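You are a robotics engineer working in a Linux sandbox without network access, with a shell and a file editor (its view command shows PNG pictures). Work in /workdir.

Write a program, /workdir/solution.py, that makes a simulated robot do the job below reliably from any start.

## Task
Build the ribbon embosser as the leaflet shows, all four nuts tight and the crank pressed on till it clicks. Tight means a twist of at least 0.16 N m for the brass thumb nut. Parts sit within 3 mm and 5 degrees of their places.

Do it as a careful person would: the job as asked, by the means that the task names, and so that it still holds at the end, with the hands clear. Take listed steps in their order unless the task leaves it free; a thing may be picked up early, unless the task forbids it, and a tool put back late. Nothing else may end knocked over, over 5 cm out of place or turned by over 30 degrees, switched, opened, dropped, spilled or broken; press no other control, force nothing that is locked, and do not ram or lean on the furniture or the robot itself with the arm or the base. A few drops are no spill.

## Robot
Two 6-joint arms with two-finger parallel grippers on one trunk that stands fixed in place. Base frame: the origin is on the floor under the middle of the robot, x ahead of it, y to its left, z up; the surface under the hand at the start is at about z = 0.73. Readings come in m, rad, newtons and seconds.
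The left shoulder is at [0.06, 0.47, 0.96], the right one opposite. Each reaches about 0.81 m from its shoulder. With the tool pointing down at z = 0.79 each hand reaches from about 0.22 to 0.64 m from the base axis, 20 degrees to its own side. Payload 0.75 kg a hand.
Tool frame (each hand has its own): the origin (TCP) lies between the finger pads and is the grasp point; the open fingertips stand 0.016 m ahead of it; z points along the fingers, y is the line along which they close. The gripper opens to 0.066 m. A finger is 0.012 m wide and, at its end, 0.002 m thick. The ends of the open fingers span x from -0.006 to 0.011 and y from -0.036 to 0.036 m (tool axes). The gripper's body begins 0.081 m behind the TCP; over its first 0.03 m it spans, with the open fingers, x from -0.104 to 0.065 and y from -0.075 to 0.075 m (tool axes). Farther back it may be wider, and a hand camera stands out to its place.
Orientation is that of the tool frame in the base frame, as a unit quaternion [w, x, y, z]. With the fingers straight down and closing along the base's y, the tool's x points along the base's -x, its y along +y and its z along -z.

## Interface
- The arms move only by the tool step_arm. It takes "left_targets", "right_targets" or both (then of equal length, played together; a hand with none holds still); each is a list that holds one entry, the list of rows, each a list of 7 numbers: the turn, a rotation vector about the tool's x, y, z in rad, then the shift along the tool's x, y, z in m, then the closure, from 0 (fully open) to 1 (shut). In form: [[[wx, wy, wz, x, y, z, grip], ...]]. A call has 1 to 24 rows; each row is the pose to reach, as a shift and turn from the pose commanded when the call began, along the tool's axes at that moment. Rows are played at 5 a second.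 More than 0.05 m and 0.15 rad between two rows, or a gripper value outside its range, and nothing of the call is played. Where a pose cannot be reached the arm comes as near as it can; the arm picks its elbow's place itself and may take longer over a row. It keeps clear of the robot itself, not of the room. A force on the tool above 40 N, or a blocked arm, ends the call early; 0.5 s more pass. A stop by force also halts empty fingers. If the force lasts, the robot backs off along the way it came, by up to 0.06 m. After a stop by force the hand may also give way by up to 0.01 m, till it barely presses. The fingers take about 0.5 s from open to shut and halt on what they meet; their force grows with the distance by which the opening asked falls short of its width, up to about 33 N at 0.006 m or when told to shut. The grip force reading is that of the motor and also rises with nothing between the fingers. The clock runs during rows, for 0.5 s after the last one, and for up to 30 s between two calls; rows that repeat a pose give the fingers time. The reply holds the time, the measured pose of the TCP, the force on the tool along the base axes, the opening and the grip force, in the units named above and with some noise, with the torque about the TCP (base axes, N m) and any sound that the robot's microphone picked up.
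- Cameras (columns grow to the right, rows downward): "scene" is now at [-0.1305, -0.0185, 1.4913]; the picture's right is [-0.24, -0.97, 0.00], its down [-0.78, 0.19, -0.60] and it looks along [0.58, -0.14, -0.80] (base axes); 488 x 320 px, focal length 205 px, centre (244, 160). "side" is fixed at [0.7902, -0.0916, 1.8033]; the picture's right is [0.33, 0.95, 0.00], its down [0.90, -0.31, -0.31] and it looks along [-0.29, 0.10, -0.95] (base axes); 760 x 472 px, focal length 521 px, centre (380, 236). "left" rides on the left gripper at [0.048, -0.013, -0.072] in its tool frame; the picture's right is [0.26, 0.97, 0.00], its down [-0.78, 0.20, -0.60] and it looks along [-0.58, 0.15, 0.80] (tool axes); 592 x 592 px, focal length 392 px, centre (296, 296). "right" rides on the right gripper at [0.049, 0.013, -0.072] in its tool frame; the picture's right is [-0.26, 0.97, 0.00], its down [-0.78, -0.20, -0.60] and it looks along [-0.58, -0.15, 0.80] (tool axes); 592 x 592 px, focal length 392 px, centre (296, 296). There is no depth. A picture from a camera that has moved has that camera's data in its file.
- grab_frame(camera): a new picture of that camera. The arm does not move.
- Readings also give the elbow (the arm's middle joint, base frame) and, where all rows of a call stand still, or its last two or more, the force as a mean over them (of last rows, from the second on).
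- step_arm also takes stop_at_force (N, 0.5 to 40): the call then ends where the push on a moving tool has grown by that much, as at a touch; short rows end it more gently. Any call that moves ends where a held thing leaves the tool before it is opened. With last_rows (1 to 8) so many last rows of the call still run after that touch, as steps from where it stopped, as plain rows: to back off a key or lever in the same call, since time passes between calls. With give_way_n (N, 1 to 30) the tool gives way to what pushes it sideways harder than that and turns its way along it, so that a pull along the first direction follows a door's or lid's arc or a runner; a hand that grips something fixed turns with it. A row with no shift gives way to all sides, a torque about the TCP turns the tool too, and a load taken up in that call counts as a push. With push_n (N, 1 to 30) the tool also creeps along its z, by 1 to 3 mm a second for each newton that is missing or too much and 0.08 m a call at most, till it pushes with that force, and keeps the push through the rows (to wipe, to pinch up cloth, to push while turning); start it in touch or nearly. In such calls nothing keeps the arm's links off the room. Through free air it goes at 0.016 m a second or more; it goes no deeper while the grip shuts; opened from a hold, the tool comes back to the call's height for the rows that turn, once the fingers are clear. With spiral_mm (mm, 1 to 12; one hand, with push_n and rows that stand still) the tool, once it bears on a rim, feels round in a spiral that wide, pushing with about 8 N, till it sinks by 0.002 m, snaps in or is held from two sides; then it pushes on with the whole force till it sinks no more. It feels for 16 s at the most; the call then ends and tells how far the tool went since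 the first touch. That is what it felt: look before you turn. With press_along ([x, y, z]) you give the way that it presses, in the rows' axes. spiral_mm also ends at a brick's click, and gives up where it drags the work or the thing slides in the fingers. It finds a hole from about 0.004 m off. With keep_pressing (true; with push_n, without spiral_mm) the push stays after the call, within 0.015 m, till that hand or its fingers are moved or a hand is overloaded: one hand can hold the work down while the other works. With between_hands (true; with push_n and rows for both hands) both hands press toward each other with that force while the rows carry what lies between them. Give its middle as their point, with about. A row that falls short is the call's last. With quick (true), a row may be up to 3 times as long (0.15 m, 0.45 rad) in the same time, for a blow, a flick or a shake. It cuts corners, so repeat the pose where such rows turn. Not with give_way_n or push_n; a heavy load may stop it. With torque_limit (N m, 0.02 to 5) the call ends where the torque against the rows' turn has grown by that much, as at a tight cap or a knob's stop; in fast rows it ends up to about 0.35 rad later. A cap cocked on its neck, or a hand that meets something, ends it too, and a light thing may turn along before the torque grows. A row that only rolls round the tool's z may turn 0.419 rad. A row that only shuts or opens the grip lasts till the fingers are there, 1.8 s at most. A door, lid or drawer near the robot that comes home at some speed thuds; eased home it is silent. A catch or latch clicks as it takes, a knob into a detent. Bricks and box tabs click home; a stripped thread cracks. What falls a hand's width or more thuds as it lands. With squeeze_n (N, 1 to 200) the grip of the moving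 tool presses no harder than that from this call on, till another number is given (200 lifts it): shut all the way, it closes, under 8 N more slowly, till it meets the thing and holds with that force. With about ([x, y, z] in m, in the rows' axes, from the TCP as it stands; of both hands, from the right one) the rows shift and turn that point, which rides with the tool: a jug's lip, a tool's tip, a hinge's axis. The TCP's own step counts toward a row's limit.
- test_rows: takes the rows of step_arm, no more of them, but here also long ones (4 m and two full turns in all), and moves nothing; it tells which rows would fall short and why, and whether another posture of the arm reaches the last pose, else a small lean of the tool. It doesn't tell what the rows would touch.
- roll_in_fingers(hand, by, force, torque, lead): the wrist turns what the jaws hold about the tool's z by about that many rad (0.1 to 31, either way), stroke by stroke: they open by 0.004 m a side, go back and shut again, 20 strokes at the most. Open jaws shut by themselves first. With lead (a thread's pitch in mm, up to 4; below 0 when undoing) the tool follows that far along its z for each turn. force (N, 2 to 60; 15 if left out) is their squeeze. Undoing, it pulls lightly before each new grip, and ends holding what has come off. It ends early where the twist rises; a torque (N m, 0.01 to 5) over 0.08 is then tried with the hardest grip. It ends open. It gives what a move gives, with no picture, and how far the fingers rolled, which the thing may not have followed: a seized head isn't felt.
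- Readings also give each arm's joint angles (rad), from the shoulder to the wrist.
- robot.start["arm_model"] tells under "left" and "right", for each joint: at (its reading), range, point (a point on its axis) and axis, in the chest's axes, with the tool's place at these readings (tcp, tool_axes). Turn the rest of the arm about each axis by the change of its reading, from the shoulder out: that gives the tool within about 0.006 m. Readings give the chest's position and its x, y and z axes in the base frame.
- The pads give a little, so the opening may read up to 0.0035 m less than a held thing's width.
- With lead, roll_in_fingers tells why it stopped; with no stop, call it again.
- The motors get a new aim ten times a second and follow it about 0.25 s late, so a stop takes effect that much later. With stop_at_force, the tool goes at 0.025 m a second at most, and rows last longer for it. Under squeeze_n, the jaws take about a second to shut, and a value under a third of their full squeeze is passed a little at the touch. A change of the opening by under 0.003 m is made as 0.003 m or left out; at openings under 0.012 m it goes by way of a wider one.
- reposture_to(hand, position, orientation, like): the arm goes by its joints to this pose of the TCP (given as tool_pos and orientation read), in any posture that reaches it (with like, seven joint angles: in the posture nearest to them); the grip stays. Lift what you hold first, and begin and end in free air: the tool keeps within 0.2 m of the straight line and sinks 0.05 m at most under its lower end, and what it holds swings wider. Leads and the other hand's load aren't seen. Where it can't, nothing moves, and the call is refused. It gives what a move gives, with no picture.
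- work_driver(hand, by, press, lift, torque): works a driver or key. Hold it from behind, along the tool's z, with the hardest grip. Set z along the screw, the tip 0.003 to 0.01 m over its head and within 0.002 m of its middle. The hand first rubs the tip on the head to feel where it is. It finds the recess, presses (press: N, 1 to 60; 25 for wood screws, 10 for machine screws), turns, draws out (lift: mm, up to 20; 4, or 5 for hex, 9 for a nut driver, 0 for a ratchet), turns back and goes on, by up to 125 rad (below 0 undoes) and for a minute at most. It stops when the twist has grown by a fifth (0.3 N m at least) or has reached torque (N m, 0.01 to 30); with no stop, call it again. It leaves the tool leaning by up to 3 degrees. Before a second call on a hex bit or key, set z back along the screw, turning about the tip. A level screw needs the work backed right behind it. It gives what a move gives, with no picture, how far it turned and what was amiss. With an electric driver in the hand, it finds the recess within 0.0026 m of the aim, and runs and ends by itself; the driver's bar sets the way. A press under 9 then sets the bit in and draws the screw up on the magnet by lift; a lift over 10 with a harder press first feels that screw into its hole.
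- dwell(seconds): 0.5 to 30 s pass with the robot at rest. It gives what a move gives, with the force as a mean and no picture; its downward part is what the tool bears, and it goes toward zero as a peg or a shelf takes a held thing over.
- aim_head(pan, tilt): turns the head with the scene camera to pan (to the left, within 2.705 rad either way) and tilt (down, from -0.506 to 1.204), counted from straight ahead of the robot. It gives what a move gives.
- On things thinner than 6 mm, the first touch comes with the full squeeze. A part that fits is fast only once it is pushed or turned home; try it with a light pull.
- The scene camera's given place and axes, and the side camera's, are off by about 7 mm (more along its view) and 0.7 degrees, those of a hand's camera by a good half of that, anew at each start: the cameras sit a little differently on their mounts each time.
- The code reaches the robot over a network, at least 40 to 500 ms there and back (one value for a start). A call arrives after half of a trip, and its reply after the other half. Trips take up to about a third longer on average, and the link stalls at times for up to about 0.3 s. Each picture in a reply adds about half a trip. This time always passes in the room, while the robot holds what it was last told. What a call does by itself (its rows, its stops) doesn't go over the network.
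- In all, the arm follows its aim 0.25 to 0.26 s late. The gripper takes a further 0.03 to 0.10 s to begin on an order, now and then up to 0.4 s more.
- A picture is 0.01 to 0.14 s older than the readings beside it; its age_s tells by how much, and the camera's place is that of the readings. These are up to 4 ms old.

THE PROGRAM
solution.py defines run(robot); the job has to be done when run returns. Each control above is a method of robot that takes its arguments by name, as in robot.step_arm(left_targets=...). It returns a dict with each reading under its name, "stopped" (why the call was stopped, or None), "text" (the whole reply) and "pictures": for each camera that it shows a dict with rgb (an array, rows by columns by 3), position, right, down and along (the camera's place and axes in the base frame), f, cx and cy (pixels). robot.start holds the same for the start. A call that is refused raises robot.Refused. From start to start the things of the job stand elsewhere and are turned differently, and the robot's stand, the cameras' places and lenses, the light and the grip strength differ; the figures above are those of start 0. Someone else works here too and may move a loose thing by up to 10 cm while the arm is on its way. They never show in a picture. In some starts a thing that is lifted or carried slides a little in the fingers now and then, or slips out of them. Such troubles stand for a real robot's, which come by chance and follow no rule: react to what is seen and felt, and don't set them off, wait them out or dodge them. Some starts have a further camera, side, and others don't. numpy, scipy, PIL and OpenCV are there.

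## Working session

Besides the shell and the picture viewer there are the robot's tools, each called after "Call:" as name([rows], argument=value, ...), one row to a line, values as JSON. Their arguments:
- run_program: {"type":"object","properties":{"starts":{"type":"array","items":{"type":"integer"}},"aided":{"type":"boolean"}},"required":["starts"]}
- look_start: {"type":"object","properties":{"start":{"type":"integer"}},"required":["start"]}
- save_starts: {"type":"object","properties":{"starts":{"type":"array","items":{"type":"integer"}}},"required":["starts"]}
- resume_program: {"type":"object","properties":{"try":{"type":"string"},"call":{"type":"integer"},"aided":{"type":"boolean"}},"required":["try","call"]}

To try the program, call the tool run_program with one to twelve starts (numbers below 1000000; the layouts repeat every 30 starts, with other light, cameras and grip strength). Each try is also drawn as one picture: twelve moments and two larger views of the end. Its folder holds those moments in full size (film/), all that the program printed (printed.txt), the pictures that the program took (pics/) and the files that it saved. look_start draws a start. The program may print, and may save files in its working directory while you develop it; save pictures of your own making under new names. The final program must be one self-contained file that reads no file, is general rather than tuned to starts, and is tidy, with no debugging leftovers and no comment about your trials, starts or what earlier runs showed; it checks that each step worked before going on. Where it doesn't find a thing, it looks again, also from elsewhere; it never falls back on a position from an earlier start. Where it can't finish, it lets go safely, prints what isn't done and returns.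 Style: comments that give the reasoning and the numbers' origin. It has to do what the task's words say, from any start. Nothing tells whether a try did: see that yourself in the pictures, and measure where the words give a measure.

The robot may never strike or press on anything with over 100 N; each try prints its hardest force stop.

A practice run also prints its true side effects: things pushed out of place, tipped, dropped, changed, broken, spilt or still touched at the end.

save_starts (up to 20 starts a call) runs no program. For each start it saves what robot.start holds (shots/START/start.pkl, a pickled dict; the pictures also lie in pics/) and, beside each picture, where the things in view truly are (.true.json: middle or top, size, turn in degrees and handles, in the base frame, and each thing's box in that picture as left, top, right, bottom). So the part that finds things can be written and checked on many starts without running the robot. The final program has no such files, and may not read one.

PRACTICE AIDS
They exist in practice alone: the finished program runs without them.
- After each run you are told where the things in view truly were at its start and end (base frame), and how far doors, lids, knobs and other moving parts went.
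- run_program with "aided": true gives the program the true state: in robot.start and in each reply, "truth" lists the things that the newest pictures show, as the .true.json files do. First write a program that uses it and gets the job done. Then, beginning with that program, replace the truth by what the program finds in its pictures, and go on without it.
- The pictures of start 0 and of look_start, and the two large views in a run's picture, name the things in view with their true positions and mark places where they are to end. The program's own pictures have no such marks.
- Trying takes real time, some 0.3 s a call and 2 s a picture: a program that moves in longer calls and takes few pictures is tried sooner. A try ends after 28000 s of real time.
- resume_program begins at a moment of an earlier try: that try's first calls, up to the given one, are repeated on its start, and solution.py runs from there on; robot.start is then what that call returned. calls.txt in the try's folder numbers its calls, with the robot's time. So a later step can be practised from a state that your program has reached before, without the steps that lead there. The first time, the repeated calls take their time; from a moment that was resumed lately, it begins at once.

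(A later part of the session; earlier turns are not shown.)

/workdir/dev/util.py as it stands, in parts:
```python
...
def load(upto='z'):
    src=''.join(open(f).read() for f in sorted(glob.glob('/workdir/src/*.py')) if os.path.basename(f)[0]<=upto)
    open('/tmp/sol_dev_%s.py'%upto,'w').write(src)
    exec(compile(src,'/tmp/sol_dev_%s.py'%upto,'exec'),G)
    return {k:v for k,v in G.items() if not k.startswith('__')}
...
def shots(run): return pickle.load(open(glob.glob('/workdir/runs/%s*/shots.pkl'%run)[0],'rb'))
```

```bash
cd /workdir; cat src/d_hand.py src/e_kit.py
```

```text
# ---------------------------------------------------------------- the hand
# Sizes in mm in the tool frame, measured on the hand cameras' own pictures of the hands.

FULL_OPENING = 66 * MM
TIP = np.array([3.2, 0, 16.1]) * MM     # middle of the line in which the shut fingertips meet
TAPER = 0.1                             # the inner faces draw apart towards the palm: only the tips pinch


def finger_pieces():
    """The finger on the +y side when shut: two struts that meet in the tip, a bulge and a foot."""
    def ring(x0, x1, z):
        back = 16.1 - z
        inner, outer = TAPER * back, 2.2 + 0.42 * min(back, 57.6)
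        return [(x0, inner, z), (x1, inner, z), (x1, outer, z), (x0, outer, z)]

    front, rear = (lambda z: 8.1 + 0.2 * (16.1 - z)), (lambda z: -1.7 - 0.363 * (16.1 - z))
    arc = np.linspace(-88, 88, 12) * DEG
    return [loft([ring(front(z) - 9.8, front(z), z) for z in (-41.5, 16.1)]),
            loft([ring(rear(z), rear(z) + 10, z) for z in (-63.5, -41.5, 16.1)]),
            loft([ring(13.9, 14.9 + 10.2 * np.cos(a), -48.5 + 10.2 * np.sin(a)) for a in arc]),
            loft([ring(-19, 17.8, z) for z in (-76.5, -55.3)])]


FINGERS = [Solid([piece * [1, side, 1] for piece in finger_pieces()]) for side in (1, -1)]


def fingers(opening):
    return Solid.joined([(finger, pose(side * opening / 2 * Y)) for finger, side in zip(FINGERS, (1, -1))])


def thinned(points, cell):
    """One point of each cube of that size."""
    return points[np.unique(np.floor(points / cell), axis=0, return_index=True)[1]]


def box_points(*ranges):
    """Points 12 mm or less apart on the faces of a box."""
    axes = [np.linspace(lo, hi, int(np.ceil((hi - lo) / 12)) + 1) for lo, hi in ranges]
    points = np.array(list(itertools.product(*axes)))
    return points[((points == points.min(0)) | (points == points.max(0))).any(1)] * MM


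def finger_points(opening):
    """Points on both fingers, densest towards the tips, for keeping them clear of things."""
    one = FINGER_POINTS + opening / 2 * Y
    return np.r_[one, one * [1, -1, 1]]


FINGER_POINTS = np.r_[thinned(FINGERS[0].points[FINGERS[0].points[:, 2] > 0], 3 * MM),
                      thinned(FINGERS[0].points[FINGERS[0].points[:, 2] <= 0], 7 * MM)]
# Slide rail, motor, the hand camera on its bracket, a depth camera on the other side, and the wrist.
BODY_POINTS = np.r_[box_points((-17, 19), (-74, 74), (-95, -73)), box_points((-28, 17), (-22, 22), (-132, -95)),
                    box_points((42, 66), (-26, 26), (-94, -70)), box_points((-106, -58), (-22, 22), (-132, -96)),
                    box_points((-30, 30), (-30, 30), (-230, -140))[::2]]
# The cameras' poses in the tool frame (twists), the mean over many calibrations.
CAMERA_MOUNTS = {"left": (-0.54339, -0.41818, 1.264, 0.04828, -0.01286, -0.07364),
                 "right": (-0.44767, -0.58243, 1.75926, 0.04822, 0.01273, -0.07284)}


# ---------------------------------------------------------------- the kit
# Sizes in mm, fitted to close pictures. Every part's own axes are those of the frame when it is in
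# its seat: x along the ribbon's way, y along the rollers, z up.

POST_Y, POST_TOP, STUD_X, STUD_TOP, SLOT_FLOOR = 62.0, 107.8, 24.0, 131.1, 24.9
BASE_TOP, SOCKET_X, SOCKET_TOP = 10.7, 46.1, 24.1
MAT_TOP, TABLE_TOP = -0.6, -9.6         # in the frame's own coordinates
MAT = (-210, 320, -319, 319)            # its least and greatest x and y


def frame_pieces():
    yield block(65.3, 81.6, 0, BASE_TOP, bevel=1.5)
    for j in (-1, 1):
        yield block(10, 8, BASE_TOP, SLOT_FLOOR, (0, j * POST_Y))
        yield skin([[(j * SOCKET_X + a * x, b * y, z) for a, b in ((1, 1), (-1, 1), (-1, -1), (1, -1))]
                    for x, y, z in ((10.7, 16.2, BASE_TOP), (16, 20.1, BASE_TOP),
                                    (16, 20.1, SOCKET_TOP), (10.7, 16.2, SOCKET_TOP))], closed=True)
        for i in (-1, 1):
            yield block(10.95, 8, BASE_TOP, POST_TOP, (i * 20.95, j * POST_Y), bevel=2)
            yield turned([(0, POST_TOP), (2.85, POST_TOP), (2.85, STUD_TOP - 1.5), (1.65, STUD_TOP), (0, STUD_TOP)],
                         (i * STUD_X, j * POST_Y), sides=12)


def bearing_pieces(height, upper_groove, lower_groove):
    """A block between two flanges that straddle the posts, with half-round grooves for the shafts."""
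    a = np.linspace(np.pi, 0, 9)
    depth = np.r_[0, 5.4 * np.sin(a), 0]
    return [slab(np.r_[-half, 5.4 * np.cos(a), half], depth * lower_groove, height - depth * upper_groove, y0, y1)
            for half, y0, y1 in ((14, -11.7, -8.66), (9.5, -8.66, 8.66), (14, 8.66, 11.7))]


def tube(bore, radius, height):
    return turned([(bore, 0), (radius, 0), (radius, height), (bore, height)])


def roller_piece(right_end):
    return along_y(turned([(0, -right_end), (4.95, -right_end), (4.95, -47), (9, -47), (9, -34.8), (16.8, -34.8),
                           (16.8, 34.8), (9, 34.8), (9, 47), (4.95, 47), (4.95, 76.5), (0, 76.5)]))


def crank_pieces():
    """Hub, arm and handle; the bore opens to +y and the arm points along x."""
    a = np.linspace(0, np.pi / 2, 7)
    half = 10.7 * np.r_[np.sin(a), np.cos(a)]
    return [along_y(tube(5, 11, 18.3)), slab(np.r_[-10.7 * np.cos(a), 42 + 10.7 * np.sin(a)], -half, half, -5.4, 0),
            along_y(turned([(0, -39), (8.5, -39), (11, -36.5), (11, -6.4), (0, -6.4)])) + [42, 0, 0]]


def pinches(tips, closing, width, ahead, degrees, bite=0.0, cost=0.0):
    """Grips as (tool pose, width, cost), with the fingertips bite mm beyond a point.

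    The fingers point along ahead, turned round the closing line by each of the angles.
    """
    for angle, y in itertools.product(degrees, (closing, -closing)):
        z = apply(turn(angle * DEG * closing), ahead)
        yield pose((np.array(tips) + bite * z) * MM, np.c_[np.cross(y, z), y, z]) @ pose(-TIP), width * MM, cost


def lip_pinches():
    """Grips on a feed table from the side, where the frame is in the way of any from above.

    One finger lies over the rail with its tip on the plate, the other under the plate's edge.
    """
    for pitch, x in itertools.product(np.arange(25, 51, 5) * DEG, (-12, 0, 12)):
        ahead, closing = np.array([0, np.cos(pitch), -np.sin(pitch)]), np.array([0, np.sin(pitch), np.cos(pitch)])
        upper_tip = np.array([x, -31.4 + 6 / np.tan(pitch + TAPER), 42.4])
        width = (upper_tip - [x, -36, 37.4]) @ (closing - TAPER * ahead)
        for angle in range(-20, 21, 10):
            yield from pinches(upper_tip - width / 2 * closing, closing, width, ahead, [angle],
                               cost=0.4 + abs(angle) / 40 + abs(x) / 40)


def half_turns(axis, centre=(0, 0, 0)):
    return np.array([np.eye(4), turn(np.pi * axis, np.array(centre) * MM)])


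def combined(first, second):
    return (first[:, None] @ second).reshape(-1, 4, 4)


class Kind:
    """A sort of part: its shape, the turns that leave it looking the same, how it rests and is gripped."""

    def __init__(self, name, pieces, symmetries, grips, holes=()):
        self.name, self.solid, self.symmetries = name, Solid(pieces, holes), symmetries
        volumes = np.linalg.det(self.solid.triangles)
        self.middle = volumes @ self.solid.triangles.sum(1) / 4 / volumes.sum()
        self.radius = np.linalg.norm(self.solid.corners - self.middle, axis=1).max()
        self.points = thinned(self.solid.points, 6 * MM)
        kept, known = [], np.zeros((0, 4, 4))
        for grip in itertools.chain(*grips):        # one grip stands for all that the symmetries make of it
            if not (np.abs(known - grip[0]).max((1, 2)) < 1e-4).any():
                kept.append(grip)
                known = np.r_[known, symmetries @ grip[0]]
        poses, self.widths, self.grip_costs = (np.array(column) for column in zip(*kept))
        self.grips = symmetries @ poses[:, None]    # by grip and symmetry
        self.rests = list(self._rests())

    def _rests(self):
        """The poses in which it lies on the plane z = 0, with its middle over the origin."""
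        planes, known = ConvexHull(self.solid.corners).equations, np.zeros((0, 3))
        depths = -(planes[:, :3] @ self.middle + planes[:, 3])
        for k in np.argsort(planes[:, 2]):          # upright first
            down = planes[k, :3]
            stable = (planes[:, :3] @ (self.middle + depths[k] * down) + planes[:, 3]).max() < 0.01 * MM
            if stable and depths[k] < 2.5 * depths.min() and not (known @ down > np.cos(12 * DEG)).any():
                known = np.r_[known, self.symmetries[:, :3, :3] @ down]
                yield pose(depths[k] * Z) @ turn(swing(-down, Z)) @ pose(-self.middle)

    def nearest(self, T, other):
        """Of the poses that look like T, the one turned most like the other."""
        poses = T @ self.symmetries
        return poses[np.argmax((poses[:, :3, :3] * other[:3, :3]).sum((1, 2)))]


ROUND, COARSE = range(0, 360, 10), range(0, 360, 15)
SPINS = np.arange(24) * 15 * DEG


def bearing_grips(height, levels):
    """By the flat faces, which stay outside the posts, or by the ends of a flange, to stand it up."""
    return [*(pinches((0, 0, z), Y, 23.4, -Z, ROUND, cost=0.15 * k) for k, z in enumerate(levels)),
            pinches((0, 10.2, height / 2), X, 28, -Y, range(-60, 61, 10), 1, cost=0.5)]


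def roller_grips():
    """Round the drum, the tips well past its middle so that it can't drop out."""
    return [pinches((0, 0, 0), X, 33, -Z, [angle], 7, cost=abs(angle) / 60) for angle in range(-50, 51, 10)]


FRAME = Solid(list(frame_pieces()), spacing=1.5)
# What stands round the frame: the mat, the four cleats, and the leaflet that leans back by 32 degrees.
SURROUNDINGS = Solid([block((MAT[1] - MAT[0]) / 2, MAT[3], TABLE_TOP, MAT_TOP, ((MAT[0] + MAT[1]) / 2, 0)),
                      *(block(4.7, 25, MAT_TOP, 6, (i * 71.4, 0)) for i in (-1, 1)),
                      *(block(25, 4.7, MAT_TOP, 6, (0, j * 85.8)) for j in (-1, 1)),
                      slab(np.linspace(153, 320, 31), MAT_TOP, np.linspace(5, 272, 31), -208, 208)], spacing=20)
WHITE = Kind("white lower bearing", bearing_pieces(13.9, 1, 0), half_turns(Z), bearing_grips(13.9, (6.5,)))
BLACK = Kind("black middle bearing", bearing_pieces(34, 1, 1), combined(half_turns(Z), half_turns(Y, (0, 0, 17))),
             bearing_grips(34, (17, 22)))
BLUE = Kind("blue upper bearing", bearing_pieces(13.7, 0, 1)
            + [turned([(0, 13.7), (2.9, 13.7), (2.9, 24.6), (1.7, 25.8), (0, 25.8)], sides=16)],
            half_turns(Z), bearing_grips(13.7, (7.5,)))
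PLAIN = Kind("black plain roller", [roller_piece(76.5)], combined(spins(1, SPINS), half_turns(Z)), roller_grips())
BRASS = Kind("brass pattern roller", [roller_piece(98.4)], spins(1, SPINS), roller_grips())
SPRING = Kind("red spring", [tube(3.4, 8.4, 19.5)], combined(spins(2, SPINS), half_turns(Y, (0, 0, 9.75))),
              [pinches((0, 0, z), Y, 17, -Z, ROUND, cost=cost) for z, cost in ((9.75, 0), (13, 0.1))])
BAR = Kind("bridge bar", [block(32.8, 8.8, 0, 10.4)], combined(half_turns(Z), half_turns(Y, (0, 0, 5.2))),
           [pinches((0, 0, 5.2), Y, 18, -Z, [a for a in ROUND if not 60 < a % 180 < 120]),
            pinches((0, 0, 5.2), Z, 11, Y, range(-45, 46, 15), cost=0.3)],
           holes=[rod(3.8, 0, 10.4, (i * STUD_X, 0)) for i in (-1, 1)])
NUT = Kind("thumb nut", [tube(3.2, 12.25, 12.6)], combined(spins(2, SPINS), half_turns(Y, (0, 0, 6.3))),
           [pinches((0, 0, 6.3), Y, 25, -Z, ROUND, 1)])
TRAY = Kind("feed table", [block(10.1, 15, 0, 37.4), block(23.8, 36, 37.4, 42.4)]
            + [block(23.8, 2.3, 42.4, 48.4, (0, j * 33.7)) for j in (-1, 1)], half_turns(Z),
            [lip_pinches(), pinches((0, 0, 40), X, 48, -Z, range(-75, 76, 15), 4, cost=0.2),
             pinches((0, 0, 18), X, 20, Z, range(-60, 61, 15), cost=0.3),
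             pinches((0, 0, 18), Y, 30, Z, range(-75, 76, 15), cost=0.3)])
CRANK = Kind("crank", crank_pieces(), np.eye(4)[None],
             [pinches((0, 9, 0), apply(turn(spin * DEG * Y), X), 22, apply(turn(spin * DEG * Y), -Z), [0], 4)
              for spin in COARSE if not 45 < spin < 135])
```

```bash
cd /workdir; cat src/f_arm.py src/g_room.py
```

```text
# ---------------------------------------------------------------- the arms
# Joints: waist, shoulder, elbow, forearm roll, wrist pitch, wrist roll. Lengths and ranges are those
# of robot.start["arm_model"], the ranges less a margin for the commands' lead.

UPPER_ARM, FOREARM, HAND = np.array([0.0595, 0, 0.3]), 0.3, 0.1998
LOWEST = np.array([-3.0, -1.7, 0.45, -2.95, 0.15, -2.98])      # short of a straight elbow and wrist
HIGHEST = np.array([3.0, 1.19, 3.0, 2.95, 2.1, 2.98])
FAST, SLOW, GENTLE = 35 * MM, 10 * MM, 3 * MM                   # a row's length, at five rows a second


class Trouble(Exception):
    """Something didn't go as planned; whoever catches this looks again and tries anew."""


def strain(q):
    """A cost for postures near the ends of the joints' ranges, infinite beyond them."""
    room = np.minimum(q - LOWEST, HIGHEST - q)
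    cost = (np.clip(1 - room / [0.2, 0.1, 0.35, 0.3, 0.35, 0.2], 0, 1) ** 2).sum(-1)
    return np.where((room >= 0).all(-1), cost, np.inf)


class Arm:
    """Poses are where the tool truly is: the readings with the calibrated errors taken out."""

    def __init__(self, robot, side):
        self.robot, self.side, self.sign = robot, side, 1 if side == "left" else -1
        chest = pose(robot.start["chest position"], np.array(robot.start["chest axes"]).T)
        self.shoulder = chest @ pose(robot.start["arm_model"][side]["point"][1])
        self.errors = np.zeros(12)          # offsets of the six joints, then a twist of the fingers
        self.mount = from_twist(np.array(CAMERA_MOUNTS[side]))
        self.trim = np.zeros((2, 6))        # what has been learnt about sag and friction, see lead
        self.push = np.zeros(6)             # where each command stands in its joint's play, -1 to 1
        self.opening, self.held = FULL_OPENING, None
        self.read(robot.start)
        self.command = self.aim = self.q
        self.stated_mount = inv(self.by_readings(self.q)) @ View(robot.start["pictures"][side]).given

    def by_readings(self, q):
        q = np.moveaxis(q, -1, 0)
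        return (self.shoulder @ spins(2, q[0]) @ spins(1, q[1]) @ pose(UPPER_ARM) @ spins(1, q[2]) @ pose(FOREARM * Z)
                @ spins(2, q[3]) @ spins(1, q[4]) @ spins(2, q[5]) @ pose(HAND * Z))

    def readings_for(self, T):
        """The joint readings for a pose, elbow up; out of reach, the elbow comes out straight."""
        T = inv(self.shoulder) @ T
        x, y, z = np.moveaxis(T[..., :3, 3] - HAND * T[..., :3, 2], -1, 0)
        upper, kink = np.linalg.norm(UPPER_ARM), np.arctan2(UPPER_ARM[0], UPPER_ARM[2])
        bend = np.arccos(np.clip((x * x + y * y + z * z - upper ** 2 - FOREARM ** 2) / (2 * upper * FOREARM), -1, 1))
        waist = np.arctan2(y, x)
        lean = np.arctan2(np.hypot(x, y), z) - np.arctan2(FOREARM * np.sin(bend), upper + FOREARM * np.cos(bend))
        W = spins(1, -lean - bend) @ spins(2, -waist) @ T
        return np.stack([waist, lean - kink, bend + kink, np.arctan2(W[..., 1, 2], W[..., 0, 2]),
                         np.arccos(np.clip(W[..., 2, 2], -1, 1)), np.arctan2(W[..., 2, 1], -W[..., 2, 0])], -1)

    def tool(self, q, errors=None):
        errors = self.errors if errors is None else errors
        return self.by_readings(q + errors[:6]) @ from_twist(errors[6:])

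    def joints(self, T):
        q = self.readings_for(T @ inv(from_twist(self.errors[6:]))) - self.errors[:6]
        q[..., 2] -= 1.0 * (q[..., 2] + self.errors[2] < 0.2)         # keep what is out of reach out of range
        return (q + np.pi) % (2 * np.pi) - np.pi

    @property
    def pose(self):
        return self.tool(self.q)

    def read(self, reply):
        # The position is read more finely than the joints, and these more finely than the quaternion.
        q = np.array(reply[self.side + "_joint angles"])[[0, 1, 3, 4, 5, 6]]
        q[[0, 3, 5]] *= -self.sign
        self.q = self.readings_for(pose(reply[self.side + "_tool_pos"], self.by_readings(q)[:3, :3]))
        self.width = reply[self.side + "_gripper_width"]
        self.reply = reply

    def reposture(self, q):
        """Goes to a posture by an absolute command, from which the relative ones then count."""
        T = self.by_readings(q)
        like = np.insert(q * np.where(np.isin(range(6), (0, 3, 5)), -self.sign, 1), 2, 0)
        self.read(self.robot.reposture_to(hand=self.side, position=T[:3, 3].tolist(), like=like.tolist(),
                                          orientation=np.roll(Rotation.from_matrix(T[:3, :3]).as_quat(), 1).tolist()))
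        self.command = self.aim = q

    def divided(self, path, step, angle):
        """A joint path with points put in, so that the tool moves and turns no more than that between two."""
        fine = [path[0]]
        for a, b in zip(path, path[1:]):
            poses = self.by_readings(np.linspace(a, b, 5))
            moves = np.array([apart(A, B) for A, B in zip(poses, poses[1:])]).max(0) * 4
            fine += list(np.linspace(a, b, int(np.ceil(max(moves[0] / step, moves[1] / angle, 1))) + 1)[1:])
        return np.array(fine)

    def play(self, commands, **options):
        """Sends joint commands as rows. True if all were played."""
        commands = self.divided([self.command, *commands], 0.047, 0.14)[1:]
        grip = float(np.clip(1 - self.opening / FULL_OPENING, 0, 1))
        for k in range(0, len(commands), 24):
            origin = inv(self.by_readings(self.command))
            rows = [[*to_twist(origin @ T).tolist(), grip] for T in self.by_readings(commands[k:k + 24])]
            self.read(self.robot.step_arm(**{self.side + "_targets": [rows]}, **options))
            self.command = commands[k:k + 24][-1]
            if self.reply["stopped"] or "out of reach" in self.reply["text"]:
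                self.command = self.aim = self.q        # the robot now counts from where it is
                return False
        return True

    def lead(self, q):
        """What a command must add to a joint angle against sag, and against friction while it grows.

        Both were measured by moving the joints to and fro; the shoulder's grow with the reach.
        """
        reach = 0.306 * np.sin(q[1] + 0.196) + FOREARM * np.sin(q[1] + q[2])
        sag = [0, -37 * reach, -8.5 * np.sin(q[1] + q[2]), 6.5 * np.sin(q[3]) * np.sin(q[4]), 0, 0]
        return np.array([sag, [3.0, 4 + 24 * reach, 7.5, 3.0, 3.5, 3.0]]) * 1e-3 + self.trim

    def follow(self, *legs, free=True, **options):
        """Moves along joint paths, each given with the length of its rows.

        Friction acts like play in each joint, so the command leads in the direction of travel.
        What is still missing at the end of a move in free air goes to improve the lead.
        """
        commands, last = [], self.q
        for path, step in legs:
            for q in self.divided([last, *path], step, 4 * step)[1:]:
                self.push = np.clip(self.push + (q - last) / 0.002, -1, 1)
                sag, friction = self.lead(q)
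                commands.append(q + sag + self.push * friction)
                last = q
        self.aim = last
        done = self.play(commands + commands[-1:] * (len(commands) > 2), **options)
        if done and free:
            rest = np.clip(self.aim - self.q, -0.012, 0.012)
            limits = np.array([[6, 30, 25, 8, 12, 6], [1.5, 6, 4, 1.5, 2, 1.5]]) * 1e-3
            self.trim = np.clip(self.trim + [0.55 * rest, 0.15 * self.push * rest], -limits, limits)
        return done

    def line(self, T, start=None):
        """The joint path that takes the tool straight to a pose."""
        start = self.pose if start is None else start
        distance, angle = apart(start, T)
        shares = np.linspace(0, 1, int(max(distance / (8 * MM), angle / 0.06)) + 2)
        path = self.joints(np.array([between(start, T, share) for share in shares]))
        if (path < LOWEST - 0.06).any() or (path > HIGHEST + 0.02).any() or np.abs(np.diff(path, axis=0)).max() > 0.6:
            raise Trouble("a straight move would leave the %s arm's reach" % self.side)
        return path[1:]

    def miss(self):
        """From the tool to where it is meant to be."""
        return self.tool(self.aim)[:3, 3] - self.pose[:3, 3]

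    def nudge(self, shift, axis):
        """A small move across an axis, left mostly to the waist and the wrist.

        These have little friction, whereas reversing the shoulder or the elbow is good for a
        millimetre or two of error. Each millimetre tilts the hand by no more than 0.3 degrees.
        """
        slopes = (self.tool(self.q + 1e-4 * np.eye(6))[:, :3, 3] - self.pose[:3, 3]).T / 1e-4
        weights = np.eye(3) - 0.8 * np.outer(axis, axis)
        dq = np.linalg.lstsq(np.r_[weights @ slopes, np.diag([0.08, 1.0, 0.5, 0.04, 0.04, 1.0])],
                             np.r_[weights @ shift, np.zeros(6)], rcond=None)[0]
        self.follow(([self.q + dq], SLOW))

    def grip(self, opening, **options):
        """Opens the fingers that far, or shuts them with 0."""
        self.opening = opening
        self.play([self.command] * 2, **options)

    def look(self):
        """A picture from the hand, with the calibrated pose of the camera and the fingers masked."""
        view = View(self.robot.grab_frame(camera=self.side)["pictures"][self.side])
        self.q = view.q = self.readings_for(view.given @ inv(self.stated_mount))
        view.camera = self.pose @ self.mount
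        view.hand = fingers(self.width), self.pose
        view.free = 1.0 - cv2.dilate(view.cover(*view.hand), np.ones((7, 7))).astype(np.float32)
        return view


# ---------------------------------------------------------------- obstacles and routes

class Relief:
    """The height of everything, on a millimetre grid, grown by each of several margins."""

    MARGINS = (1, 5, 12, 20)
    CORNER, SHAPE = np.array([-0.1, -0.8]), (1600, 1100)
    DECK_FRONT, DECK_TOP = 0.2, 0.835       # the robot's own deck, as the scene and side cameras show it

    def __init__(self, floor, solids):
        height = np.full(self.SHAPE, floor / MM, np.float32)
        height[:, :int((self.DECK_FRONT - self.CORNER[0]) / MM)] = self.DECK_TOP / MM
        triangles = np.concatenate([np.zeros((0, 3, 3))] + [apply(T, s.triangles) for s, T in solids])
        triangles = triangles[np.cross(triangles[:, 1] - triangles[:, 0], triangles[:, 2] - triangles[:, 0])[:, 2] > 1e-9]
        tops = triangles[..., 2].max(1) / MM
        cells = ((triangles[..., :2] - self.CORNER) / MM * 8).round().astype(np.int32)
        for k in np.argsort(tops):
            cv2.fillConvexPoly(height, cells[k], float(tops[k]), shift=3)
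        self.height = height
        self.grown = [cv2.dilate(height, np.ones((2 * m + 1, 2 * m + 1))) + m for m in self.MARGINS]

    def at(self, points, heights=None):
        cells = np.clip((points[..., :2] - self.CORNER) / MM + 0.5, 0, np.array(self.SHAPE[::-1]) - 1).astype(np.int32)
        return (self.height if heights is None else heights).take(cells[..., 1] * self.SHAPE[1] + cells[..., 0]) * MM

    def room(self, tools, points, level):
        """For each tool pose, the least height of the points over the relief grown by that level's margin."""
        points = apply(tools, points)
        return (points[..., 2] - self.at(points, self.grown[level])).min(-1)

    def clear(self, tools, points, level):
        """Which poses keep these points clear by that level's margin, and the hand's body by the next."""
        return (self.room(tools, points, level) > 0) & (self.room(tools, BODY_POINTS, level + 1) > 0)


def route(arm, relief, goal, points):
    """Three legs that lead to the goal: out of the near things, across, and in again.

    The ways out draw back along the fingers and then raise the whole arm at the shoulder, which is
    never out of reach. points are the fingers and what they hold.
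    """
    def clear(path, level):
        return relief.clear(arm.tool(arm.divided(path, (4 + 5 * level) * MM, 0.03 + 0.03 * level)[1:]), points, level).all()

    def ways_out(q):
        ways = []
        for back, lift in itertools.product((0, 0.03, 0.07), (0, 0.06, 0.14, 0.25, 0.4, 0.6)):
            drawn = arm.joints(arm.tool(q) @ pose(-back * Z))
            path = [q, drawn, drawn - [0, lift, 0, 0, 0, 0]]
            if np.abs(drawn - q).max() < 1 and (back == 0 or strain(drawn) < np.inf) \
                    and relief.clear(arm.tool(path[-1]), points, 2) and clear(path, 0):
                ways.append((back + 0.6 * lift + (0 if clear(path, 1) else 0.3), path))
        return ways

    for (_, out), (_, into) in sorted(itertools.product(ways_out(arm.q), ways_out(goal)), key=lambda w: w[0][0] + w[1][0]):
        if clear([out[-1], into[-1]], 2):
            return (out[1:], 2 * SLOW), (into[-1:], FAST), (into[-2::-1], 1.5 * SLOW)
    raise Trouble("no free way for the %s arm" % arm.side)
```

```bash
cd /workdir; cat src/h_bench.py dev/hooks.py dev/tail_a.py dev/util.py dev/build.sh
```

```text
# ---------------------------------------------------------------- the bench: what is known, and looking

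DOWN = pose(axes=np.diag([-1.0, 1.0, -1.0]))       # fingers straight down, the hand camera looking ahead
TABLE_HEIGHT = 0.73                                # from the task's description; the pictures refine it


class Thing:
    def __init__(self, kind, T):
        self.kind, self.pose, self.seat = kind, T, None

    @property
    def middle(self):
        return apply(self.pose, self.kind.middle)


class Bench:
    def __init__(self, robot):
        self.robot = robot
        self.arms = [Arm(robot, side) for side in ("left", "right")]
        self.frame = None
        self.things = []
        self.sightings = []         # of the frame: (arm, joints, its pose in the camera, weights)

    # ------------------------------------------------------------ moving about

    def placed(self, without=()):
        """The solids of the parts that aren't in a hand, with their poses."""
        return [(t.kind.solid, t.pose if t.seat is None else self.frame @ t.seat) for t in self.things
                if t not in without and not any(arm.held and arm.held[0] is t for arm in self.arms)]

    def relief(self, without=()):
        floor = apply(self.frame, TABLE_TOP * MM * Z)[2]
        return Relief(floor, [(FRAME, self.frame), (SURROUNDINGS, self.frame)] + self.placed(without))

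    @staticmethod
    def sweep(arm):
        """Points on the fingers, as they are and as they are told to be, and on what they hold."""
        if arm.held:
            thing, in_hand = arm.held
            return np.r_[finger_points(arm.width), apply(in_hand, thing.kind.points)]
        return np.r_[finger_points(arm.width), finger_points(arm.opening)]

    @staticmethod
    def parking(arm):
        """High on its own side, where the other arm never comes."""
        return arm.joints(pose([0.31, 0.46 * arm.sign, 1.03]) @ DOWN)

    def park(self, arm):
        if np.abs(arm.q - self.parking(arm)).max() > 0.1:
            self.travel(arm, self.parking(arm), alone=False)

    def travel(self, arm, q, alone=True):
        if alone:
            self.park(self.arms[arm is self.arms[0]])
        if not arm.follow(*route(arm, self.relief(), q, self.sweep(arm))):
            raise Trouble("the %s arm was stopped on its way" % arm.side)

    def viewpoint(self, arm, target, distance, elevation, heading=0.0):
        """A free posture from which the hand camera sees a point, about as asked: (cost, joints).

        heading is the direction of view, counted from that in which the shoulder sees the point.
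        """
        toward = target - arm.shoulder[:3, 3]
        bearing = np.arctan2(toward[1], toward[0])
        swivel, lean, roll, farther = np.array(list(itertools.product(
            np.arange(-3, 4) * 20 * DEG, np.arange(-1, 5) * 15 * DEG, np.arange(-5, 6) * 30 * DEG, (1, 1.25, 1.6)))).T
        tools = spins(2, bearing + swivel) @ spins(1, -lean) @ DOWN @ spins(2, roll)
        cameras = tools @ arm.mount
        sight = cameras[:, :3, :3] @ unit(np.array([0, -0.2, 1]))       # just above the fingertips
        eyes = target - sight * (distance * farther)[:, None]
        tools[:, :3, 3] = eyes - cameras[:, :3, 3]
        q = arm.joints(tools)
        askew = np.angle(np.exp(1j * (np.arctan2(sight[:, 1], sight[:, 0]) - bearing - heading)))
        cost = (strain(q) + np.abs(np.arcsin(-sight[:, 2]) - elevation) / (20 * DEG) + 3 * (farther - 1)
                + np.abs(askew) * np.cos(elevation) / (20 * DEG) + 0.1 * np.abs(q - arm.q).sum(1))
        relief, points = self.relief(), self.sweep(arm)
        for k in np.argsort(cost)[:min(300, np.isfinite(cost).sum())]:
            ray = np.linspace(target - 0.04 * sight[k], eyes[k], 80)
            if relief.clear(tools[k], points, 2) and (ray[:, 2] > relief.at(ray)).all():
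                return cost[k], q[k]
        return np.inf, None

    def look_at(self, arm, target, distance, elevation, heading=0.0):
        arm.opening = FULL_OPENING
        q = self.viewpoint(arm, target, distance, elevation, heading)[1]
        if q is None:
            raise Trouble("the %s hand has no place to look from" % arm.side)
        self.travel(arm, q)
        return arm.look()

    # ------------------------------------------------------------ the frame, and calibration

    def spot_frame(self):
        """Sets the frame roughly: it is the largest teal patch within reach that the head sees."""
        for pan, tilt in ((0, 0.9), (0.4, 0.9), (-0.4, 0.9), (0, 0.6)):
            self.robot.aim_head(pan=pan, tilt=tilt)
            view = View(self.robot.grab_frame(camera="scene")["pictures"]["scene"])
            r, g, b = np.moveaxis(cv2.blur(view.rgb, (3, 3)) + 5, 2, 0)
            teal = (np.minimum(g, b) > 1.35 * r) & (np.abs(np.log(b / g)) < 0.22)
            _, _, stats, centres = cv2.connectedComponentsWithStats(teal.astype(np.uint8))
            places = view.on_level(centres, TABLE_HEIGHT + 0.04)
            areas = stats[:, 4] * (np.linalg.norm(places - view.camera[:3, 3], axis=1) / view.f) ** 2
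            areas[0] = 0
            areas[(np.abs(places[:, :2] - [0.5, 0]) > [0.25, 0.45]).any(1)] = 0
            if areas.max() > 0.008:         # half of its base plate
                self.frame = pose([*places[areas.argmax(), :2], TABLE_HEIGHT - TABLE_TOP * MM])
                return
        raise Trouble("the frame is nowhere to be seen")

    def mount_camera(self, arm):
        """Finds where the camera sits on the hand, from the fingers at three openings."""
        prior = spread(np.eye(4), np.array([3, 3, 5.5]) * MM, 0.5 * DEG)
        usual, error, good = inv(from_twist(np.array(CAMERA_MOUNTS[arm.side]))), np.eye(4), 0
        for opening in (FULL_OPENING, 40 * MM, 14 * MM, FULL_OPENING, 50 * MM, 28 * MM):
            arm.grip(opening)
            view = arm.look()
            view.camera, view.free = np.eye(4), np.ones_like(view.free)
            solid = Solid.joined([(fingers(arm.width), usual)])
            fit = find(view, solid, error, prior, slack=6)
            if fit.score < 0.55:            # far off: try again from where that has led
                fit = find(view, solid, fit.pose, prior, slack=6)
            if fit.score > 0.55:
                error, prior, good = fit.pose, fit.information / (1 if good else 20), good + 1
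                arm.mount = inv(error @ usual)
            if good == 3:
                return
        raise Trouble("the %s hand's camera doesn't make out the fingers" % arm.side)

    def sight_frame(self, arm, view, shift=2.5 * MM, angle=0.6 * DEG, guesses=None):
        """The frame's pose as this picture has it, or None if it isn't made out."""
        built = [(t.kind.solid, t.seat) for t in self.things if t.seat is not None]
        solid = Solid.joined([(FRAME, np.eye(4))] + built)
        others = [(arm.held[0].kind.solid, arm.pose @ arm.held[1])] if arm.held else []
        guesses = [self.frame] if guesses is None else guesses
        prior = spread(self.frame, shift, angle)
        if len(guesses) > 1:
            guesses = sorted(guesses, key=lambda T: -scan(view, solid, T, prior, slack=8, draws=4000)[0])[:3]
        fit = max((find(view, solid, T, prior, others) for T in guesses), key=lambda fit: fit.score)
        if fit.score < 0.42 or fit.count < 120:
            return None
        # Beside the fit's own error, encoder steps and play put the hand 0.5 mm and 0.12 degrees off.
        hand = inv(fit.pose) @ arm.pose
        carry = np.block([[hand[:3, :3], np.zeros((3, 3))], [np.cross(hand[:3, 3], hand[:3, :3].T).T, hand[:3, :3]]])
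        noise = 4 * np.linalg.inv(fit.information) + (carry * np.repeat([0.12 * DEG, 0.5 * MM], 3) ** 2) @ carry.T
        self.sightings.append((arm, view.q, inv(view.camera) @ fit.pose, np.linalg.inv(np.linalg.cholesky(noise))))
        return fit.pose

    def calibrate(self):
        """Fits the arms' errors and the frame's pose to all sightings of the frame.

        The sizes expected of the errors: up to a degree in each joint, but several in the wrist's
        roll; the frame stands level on the mat.
        """
        level = pose([*self.frame[:2, 3], TABLE_HEIGHT - TABLE_TOP * MM])
        sizes = np.r_[np.tile(np.r_[np.array([0.7, 0.7, 0.7, 1, 1, 5, 0.3, 0.3, 0.3]) * DEG, [0.6 * MM] * 3], 2),
                      0.1 * DEG, 0.1 * DEG, 1.0, 0.05, 0.05, 2 * MM]

        def residuals(x):
            parts, errors = [x], x * sizes
            for k, arm in enumerate(self.arms):
                own = [s[1:] for s in self.sightings if s[0] is arm]
                if own:
                    q, seen, weights = (np.array(column) for column in zip(*own))
                    off = inv(level @ from_twist(errors[24:])) @ arm.tool(q, errors[12 * k:12 * k + 12]) @ arm.mount @ seen
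                    twists = np.c_[Rotation.from_matrix(off[:, :3, :3]).as_rotvec(), off[:, :3, 3]]
                    parts.append((weights @ twists[..., None]).ravel())
            return np.concatenate(parts)

        start = np.r_[self.arms[0].errors, self.arms[1].errors, to_twist(inv(level) @ self.frame)] / sizes
        errors = least_squares(residuals, start, loss="soft_l1", f_scale=2.5, ftol=1e-4).x * sizes
        self.arms[0].errors, self.arms[1].errors = errors[:12], errors[12:24]
        self.frame = level @ from_twist(errors[24:])

    def get_bearings(self, arm):
        """Calibrates one arm on the frame.

        The first looks are taken with the fingers about upright: then the large error in the
        wrist's roll only turns and shifts the frame on the table, which a search can cover.
        """
        seen = 0
        for distance, elevation, heading in ((0.36, 63, 0), (0.3, 63, 25), (0.3, 45, -30), (0.2, 35, 30), (0.27, 80, 0),
                                             (0.36, 50, 15), (0.3, 55, -15), (0.25, 45, 0)):
            view = self.look_at(arm, apply(self.frame, 0.08 * Z), distance, elevation * DEG, heading * DEG)
            if seen:
                found = self.sight_frame(arm, view, (8 if seen < 3 else 3) * MM, (1.5 if seen < 3 else 0.8) * DEG)
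            else:
                self.mount_camera(arm)
                arm.grip(FULL_OPENING)
                found = self.sight_frame(arm, arm.look(), np.array([20, 20, 4]) * MM, np.array([0.7, 0.7, 2]) * DEG,
                                         self.frame @ spins(2, np.arange(-90, 90, 5) * DEG))
            if found is not None:
                seen += 1
                self.calibrate()
            if seen == 5:
                return
        raise Trouble("the %s hand's camera doesn't make out the frame" % arm.side)

    def get_ready(self):
        for arm in self.arms:
            arm.reposture(self.parking(arm))
        self.spot_frame()
        for arm in self.arms:
            self.get_bearings(arm)

# ---- development hooks
import pickle,time,sys
np.set_printoptions(precision=2,suppress=True,linewidth=200)
_LOG=open('log.txt','w');_B=[None]
def log(*a): print('%d'%CALLS[0],*a,file=_LOG,flush=True)
CALLS=[0]
class Counting:
    def __init__(s,r): s.r=r;s.start=r.start;s.Refused=r.Refused;s.last=r.start;s.truth=r.start.get('truth')
    def __getattr__(s,n):
        f=getattr(s.r,n)
        def g(**k):
            r=f(**k);CALLS[0]+=1
            if 'clock' in r and 'left_tool_pos' in r: s.last=r
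            if r.get('truth'): s.truth=r['truth']
            t=r.get('text','')
            extra=[l for l in t.split('\n') if l and not l.startswith(('clock','left_','right_','chest','head','picture'))]
            if (extra or r.get('stopped')) and n!='grab_frame': log('  TEXT',n,r.get('stopped'),extra)
            return r
        return g
def snapshot(b):
    K={id(v):k for k,v in globals().items() if isinstance(v,Kind)}
    return dict(frame=b.frame,things=[dict(t.__dict__,kind=K[id(t.kind)]) for t in b.things],
        arms=[{k:(v if k!='held' or v is None else (b.things.index(v[0]),v[1])) for k,v in a.__dict__.items() if k not in('robot','reply')} for a in b.arms],
        sightings=[(b.arms.index(s[0]),)+s[1:] for s in b.sightings],extra={k:v for k,v in b.__dict__.items() if k not in('frame','things','arms','sightings','robot')})
def restore(b,d):
    b.frame=d['frame'];b.things=[];b.__dict__.update(d['extra'])
    for t in d['things']:
        n=Thing(None,None);n.__dict__.update(t,kind=globals()[t['kind']]);b.things.append(n)
    for a,s in zip(b.arms,d['arms']):
        a.__dict__.update(s)
        if a.held: a.held=(b.things[a.held[0]],a.held[1])
    b.sightings=[(b.arms[s[0]],)+s[1:] for s in d['sightings']]
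_look=Arm.look
def look(s):
    v=_look(s);b=_B[0]
    pickle.dump(dict(call=CALLS[0],side=s.side,camera=v.camera,given=v.given,q=v.q,width=s.width,tool=s.pose,truth=s.robot.truth,state=snapshot(b)),open('view%04d.pkl'%CALLS[0],'wb'))
    return v
Arm.look=look
_find=find
def find(view,solid,guess,prior,*a,**k):
    f=_find(view,solid,guess,prior,*a,**k);e=f.pose@inv(guess)
    log('  find %s score %.2f n %d shift %s turn %s'%(sys._getframe(1).f_code.co_name,f.score,f.count,(f.pose[:3,3]-guess[:3,3])*1e3,to_twist(e)[:3]/DEG));return f

def run(robot):
    b=_B[0]=Bench(Counting(robot));t0=time.process_time()
    b.get_ready()
    log('frame',to_twist(b.frame)*[57.3,57.3,57.3,1e3,1e3,1e3],'cpu',time.process_time()-t0)
    for a in b.arms: log(a.errors*np.r_[[57.3]*9,[1e3]*3])
    for a,P in zip(b.arms,([(-120,110),(-110,300),(50,290)],[(-120,-110),(-110,-320),(70,-290)])):
        for p in P:
            v=b.look_at(a,apply(b.frame,np.r_[p,0]*MM),0.27,70*DEG);log('SURVEY');b.sight_frame(a,v)
    b.calibrate()
    log('frame',to_twist(b.frame)*[57.3,57.3,57.3,1e3,1e3,1e3],'cpu',time.process_time()-t0)
    for a in b.arms: log(a.errors*np.r_[[57.3]*9,[1e3]*3])
    rng=np.random.default_rng(0)
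    for a in b.arms:
        n=0
        while n<4:
            T=b.frame@pose([rng.uniform(-.1,0),a.sign*rng.uniform(.06,.2),0.2])@turn(-rng.uniform(0.2,0.8)*Y)@DOWN
            if not strain(a.joints(T))<1 or not strain(a.joints(pose(-0.03*Z)@T))<1: continue
            n+=1;b.travel(a,a.joints(T));E=[a.miss()]
            for d in (10,15,18): a.follow((a.line(pose(-d*MM*Z)@T),GENTLE*1.5));E.append(a.miss())
            G=a.tool(a.aim)[:3,3]
            for i in range(2): a.nudge(G-a.pose[:3,3],Z);E.append(G-a.pose[:3,3])
            a.follow((a.line(pose(G-6*MM*Z,a.pose[:3,:3])),GENTLE),free=False);E.append(a.miss())
            log('SERVO',*[e*1e3 for e in E])
import glob,pickle,sys,os,json,time
G={}
def load(upto='z'):
    src=''.join(open(f).read() for f in sorted(glob.glob('/workdir/src/*.py')) if os.path.basename(f)[0]<=upto)
    open('/tmp/sol_dev_%s.py'%upto,'w').write(src)
    exec(compile(src,'/tmp/sol_dev_%s.py'%upto,'exec'),G)
    return {k:v for k,v in G.items() if not k.startswith('__')}
import numpy as np, cv2
np.set_printoptions(precision=2,suppress=True,linewidth=170)
def overlay(view,items,sc=2,crop=None,size=None,gamma=0.7,others=(),flip=False):
    """items: (solid,T); crop 'auto' centres on the first"""
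    im=(255*(view.rgb[...,::-1]/255.)**gamma).astype(np.uint8)
    x0=y0=0
    if crop is not None:
        if isinstance(crop,str):
            uv=view.pixel(G['apply'](items[0][1],items[0][0].corners));c=(uv.min(0)+uv.max(0))/2;h=int(min(300,max(uv.max(0)-uv.min(0))*0.65+6))
            c=np.clip(c,0,591);crop=(int(c[0])-h,int(c[1])-h,int(c[0])+h,int(c[1])+h)
        x0,y0,x1,y1=crop
        im=cv2.copyMakeBorder(im,400,400,400,400,cv2.BORDER_CONSTANT)[y0+400:y1+400,x0+400:x1+400]
    if size: sc=size/im.shape[0]
    im=cv2.resize(im,(size,size) if size else None,fx=sc,fy=sc,interpolation=cv2.INTER_CUBIC)
    cols=[(0,255,255),(255,0,255),(0,255,0),(255,255,0),(0,0,255)]
    for k,(s,T) in enumerate(items):
        p,_=view.edges(s,T,others,pitch=max(1.5,6/sc))
        if len(p):
            for u in view.pixel(G['apply'](T,p)):
                cv2.circle(im,(int(((u[0]-x0+.5)*sc-.5)*8),int(((u[1]-y0+.5)*sc-.5)*8)),6,cols[k%5],-1,cv2.LINE_AA,3)
    return np.ascontiguousarray(im[::-1,::-1]) if flip else im
def label(im,t):
    for k,l in enumerate(str(t).split('\n')): cv2.putText(im,l,(3,14+14*k),0,0.45,(0,0,0),3);cv2.putText(im,l,(3,14+14*k),0,0.45,(255,255,255),1)
    return im
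def grid(T,cols,out='/tmp/a.png'):
    T=list(T)
    while len(T)%cols:T.append(T[0]*0)
    cv2.imwrite(out,np.vstack([np.hstack(T[k:k+cols]) for k in range(0,len(T),cols)]))
def shots(run): return pickle.load(open(glob.glob('/workdir/runs/%s*/shots.pkl'%run)[0],'rb'))
#!/bin/sh
# dev/build.sh [tail] -> solution.py
cd /workdir; cat src/*.py "$@" > solution.py; python3 -m py_compile solution.py && echo built $(wc -l < solution.py) lines
```

```bash
cd /workdir; cat start0/pics/000_scene.json; ls start0/pics shots/0 shots/0/pics 2>/dev/null; python3 - <<'E'
import json,glob
for f in sorted(glob.glob('/workdir/shots/24/pics/*.true.json'))[:4]:
    d=json.load(open(f));print(f, type(d))
    for t in (d if isinstance(d,list) else d.get('things',d)):
        print('  ',t)
    break
E
sed -n 1,30p dev/shapes.py
```

```text
{"position": [-0.1305, -0.0185, 1.4913], "right": [-0.2358, -0.9718, 0.0], "down": [-0.7784, 0.1889, -0.5987], "along": [0.5818, -0.1412, -0.801], "f": 205.3, "cx": 244.0, "cy": 160.0, "age_s": 0.035}shots/0:
pics
start.pkl

shots/0/pics:
000_left.json
000_left.png
000_left.true.json
000_right.json
000_right.png
000_right.true.json
000_scene.json
000_scene.png
000_scene.true.json
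000_side.json
000_side.png
000_side.true.json

start0/pics:
000_left.json
000_left.png
000_right.json
000_right.png
000_scene.json
000_scene.png
000_side.json
000_side.png
/workdir/shots/24/pics/000_left.true.json <class 'dict'>
   {'name': 'white lower bearing', 'centre': [0.294, 0.126, 0.746], 'size': [0.023, 0.028, 0.014], 'yaw': -74.0, 'tilt': 0, 'foot_top_z': [0.739, 0.753], 'box': [262, 9, 294, 54]}
   {'name': 'black middle bearing', 'centre': [0.361, -0.049, 0.756], 'size': [0.023, 0.028, 0.034], 'yaw': 104.0, 'tilt': 0, 'foot_top_z': [0.739, 0.773], 'box': [4, 7, 67, 57]}
   {'name': 'blue upper bearing', 'centre': [0.346, 0.025, 0.752], 'size': [0.023, 0.028, 0.026], 'yaw': -138.0, 'tilt': 0, 'foot_top_z': [0.739, 0.765], 'box': [115, 26, 166, 72]}
   {'name': 'red buffer spring', 'centre': [0.407, 0.151, 0.749], 'size': [0.017, 0.017, 0.02], 'yaw': 23.0, 'tilt': 0, 'foot_top_z': [0.739, 0.759], 'box': [254, 161, 272, 185]}
   {'name': 'bridge bar', 'centre': [0.312, -0.095, 0.744], 'size': [0.018, 0.066, 0.011], 'yaw': -90.0, 'tilt': 0, 'foot_top_z': [0.739, 0.75]}
   {'name': 'feed table', 'centre': [0.547, -0.205, 0.764], 'size': [0.072, 0.048, 0.05], 'yaw': -90.0, 'tilt': 0, 'foot_top_z': [0.739, 0.789]}
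   {'name': 'white lower bearing', 'centre': [0.395, 0.269, 0.746], 'size': [0.023, 0.028, 0.014], 'yaw': -162.0, 'tilt': 0, 'foot_top_z': [0.739, 0.753], 'box': [360, 188, 393, 216]}
   {'name': 'black middle bearing', 'centre': [0.367, 0.19, 0.756], 'size': [0.023, 0.028, 0.034], 'yaw': -18.0, 'tilt': 0, 'foot_top_z': [0.739, 0.773], 'box': [296, 126, 338, 176]}
   {'name': 'blue upper bearing', 'centre': [0.303, 0.17, 0.752], 'size': [0.023, 0.028, 0.026], 'yaw': -4.0, 'tilt': 0, 'foot_top_z': [0.739, 0.765], 'box': [302, 42, 345, 89]}
   {'name': 'red buffer spring', 'centre': [0.274, -0.263, 0.749], 'size': [0.017, 0.017, 0.02], 'yaw': -119.0, 'tilt': 0, 'foot_top_z': [0.739, 0.759]}
   {'name': 'bridge bar', 'centre': [0.403, -0.184, 0.744], 'size': [0.018, 0.066, 0.011], 'yaw': 157.0, 'tilt': 0, 'foot_top_z': [0.739, 0.75]}
   {'name': 'feed table', 'centre': [0.591, -0.332, 0.764], 'size': [0.072, 0.048, 0.05], 'yaw': -122.0, 'tilt': 0, 'foot_top_z': [0.739, 0.789]}
   {'name': 'black plain roller', 'centre': [0.451, 0.162, 0.756], 'size': [0.034, 0.034, 0.154], 'yaw': 0.0, 'tilt': 90, 'foot_top_z': [0.738, 0.774], 'box': [184, 188, 329, 246]}
   {'name': 'brass pattern roller', 'centre': [0.536, 0.151, 0.756], 'size': [0.034, 0.034, 0.176], 'yaw': 0.0, 'tilt': 90, 'foot_top_z': [0.738, 0.774], 'box': [160, 256, 300, 305]}
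   {'name': 'brass thumb nut', 'centre': [0.273, -0.189, 0.745], 'size': [0.025, 0.025, 0.013], 'yaw': -67.0, 'tilt': 0, 'foot_top_z': [0.739, 0.752]}
   {'name': 'brass thumb nut', 'centre': [0.361, -0.357, 0.745], 'size': [0.025, 0.025, 0.013], 'yaw': 115.0, 'tilt': 0, 'foot_top_z': [0.739, 0.752]}
from util import *
globals().update(load('c'))
from scipy.spatial import cKDTree
P=dict(bx=62,by=76,bh=10,bb=1.5,px0=9.5,px1=33,py=59,pt=8,ph=107,pb=1.,floor=20,sx=24,sr=3,sh=130,
 kx=45,kox=16,koy=20,kix=11,kiy=16,kh=22,kb=1.,
 mx0=-210,mx1=350,my0=-305,my1=305,
 cx=66,cw=3.5,cl=23,cy=80,ch=8,
 bw=9,bl=33,bt=11,hs=24,hr=3.6,
 fy=11.5,fx=14,fi=8.5,ix=9,gr=5.3,wh=14,wg=14,kh2=34,kg=34,uh=14,ug=0,pr=3,pgh=26,
 spr=8.5,sph=20,spi=3.4,spc=4.2,nr=12.5,nh=13,ni=3,
 dr=17,dl=32,cr=9,cl2=45,ar=5,al=77,al2=99,
 tx=24,ty=36,t0=40,t1=44,t2=50,ri=32,ox=10,oy=16,
 ur=11,ul=20,at=6,arr=10,arm=45,wr=11,wl=30,br=5)
def bearing(P,h,top,bottom):
    out=[]
    for half,y0,y1 in ((P['fx'],-P['fy'],-P['fi']),(P['ix'],-P['fi'],P['fi']),(P['fx'],P['fi'],P['fy'])):
        r=P['gr'];d=(top-h) if top is not None else -bottom
        a0=np.arcsin(np.clip(d/r,0,0.95));a=np.linspace(np.pi-a0,a0,9)
        xs=np.r_[-half,r*np.cos(a),half];dep=np.r_[0,r*np.sin(a)-r*np.sin(a0),0]
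        out.append(slab(xs,dep*(bottom is not None),h-dep*(top is not None),y0,y1))
    return out
def mk(name,P):
    g=P
    if name=='frame':
        L=[block(g['bx'],g['by'],0,g['bh'],bevel=g['bb'])]
        for j in (-1,1):
            L.append(block(g['px0'],g['pt'],g['bh'],g['floor'],(0,j*g['py'])))
            for i in (-1,1):
                L.append(block((g['px1']-g['px0'])/2,g['pt'],g['bh'],g['ph'],(i*(g['px0']+g['px1'])/2,j*g['py']),g['pb']))
                L.append(turned([(0,g['ph']),(g['sr'],g['ph']),(g['sr'],g['sh']-1.5),(g['sr']-1.2,g['sh']),(0,g['sh'])],(i*g['sx'],j*g['py']),12))
```

View /workdir/start0/pics/000_side.png

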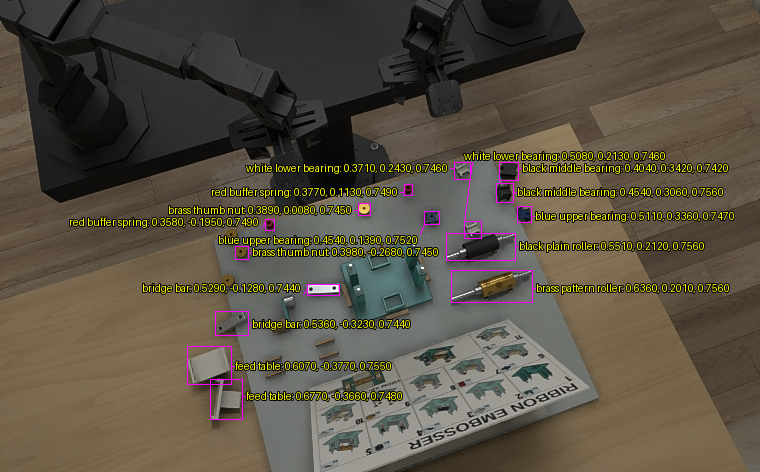

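```bash
cd /workdir; grep -n "def truth_obj" -A14 dev/shapes.py; grep -n "NAMES" dev/shapes.py | head -3; python3 - <<'E'
import pickle,glob,sys
sys.path.insert(0,'dev')
from util import *
S=shots('007')
for k,s in enumerate(S):
    for t in s['truth']:
        if 'crank' in t['name'] : print(k,t.get('box'),t['centre'],t['size'],t['yaw'],t['tilt'],[ (a,b) for a,b in t.items() if a not in('box','centre','size','yaw','tilt','name')])
print(set(t['name'] for s in S for t in s['truth']))
E
```

```text
113:def truth_obj(t):
114-    n=NAMES[t['name']];c=np.array(t['centre']);yaw=t['yaw']*DEG
115-    if n in('white','black','blue','table'): yaw+=np.pi/2
116-    if n=='plain': T=pose(c)
117-    elif n=='brass': T=pose(c+[0,0.011,0])
118-    else: T=pose([c[0],c[1],t['foot_top_z'][0]])@turn(yaw*Z)
119-    return dict(name=n,T=T,guess=T,prior=spread(T,[0.0004,0.0004,0.0001 if n not in('plain','brass') else 0.0004],[0.001,0.001,0.01]),tilt=t['tilt'])
112:NAMES={'white lower bearing':'white','black middle bearing':'black','blue upper bearing':'blue','red buffer spring':'spring','bridge bar':'bar','feed table':'table','black plain roller':'plain','brass pattern roller':'brass','brass thumb nut':'nut'}
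114:    n=NAMES[t['name']];c=np.array(t['centre']);yaw=t['yaw']*DEG
{'white lower bearing', 'brass pattern roller', 'bridge bar', 'brass thumb nut', 'red buffer spring', 'black middle bearing', 'black plain roller', 'feed table', 'blue upper bearing'}
```

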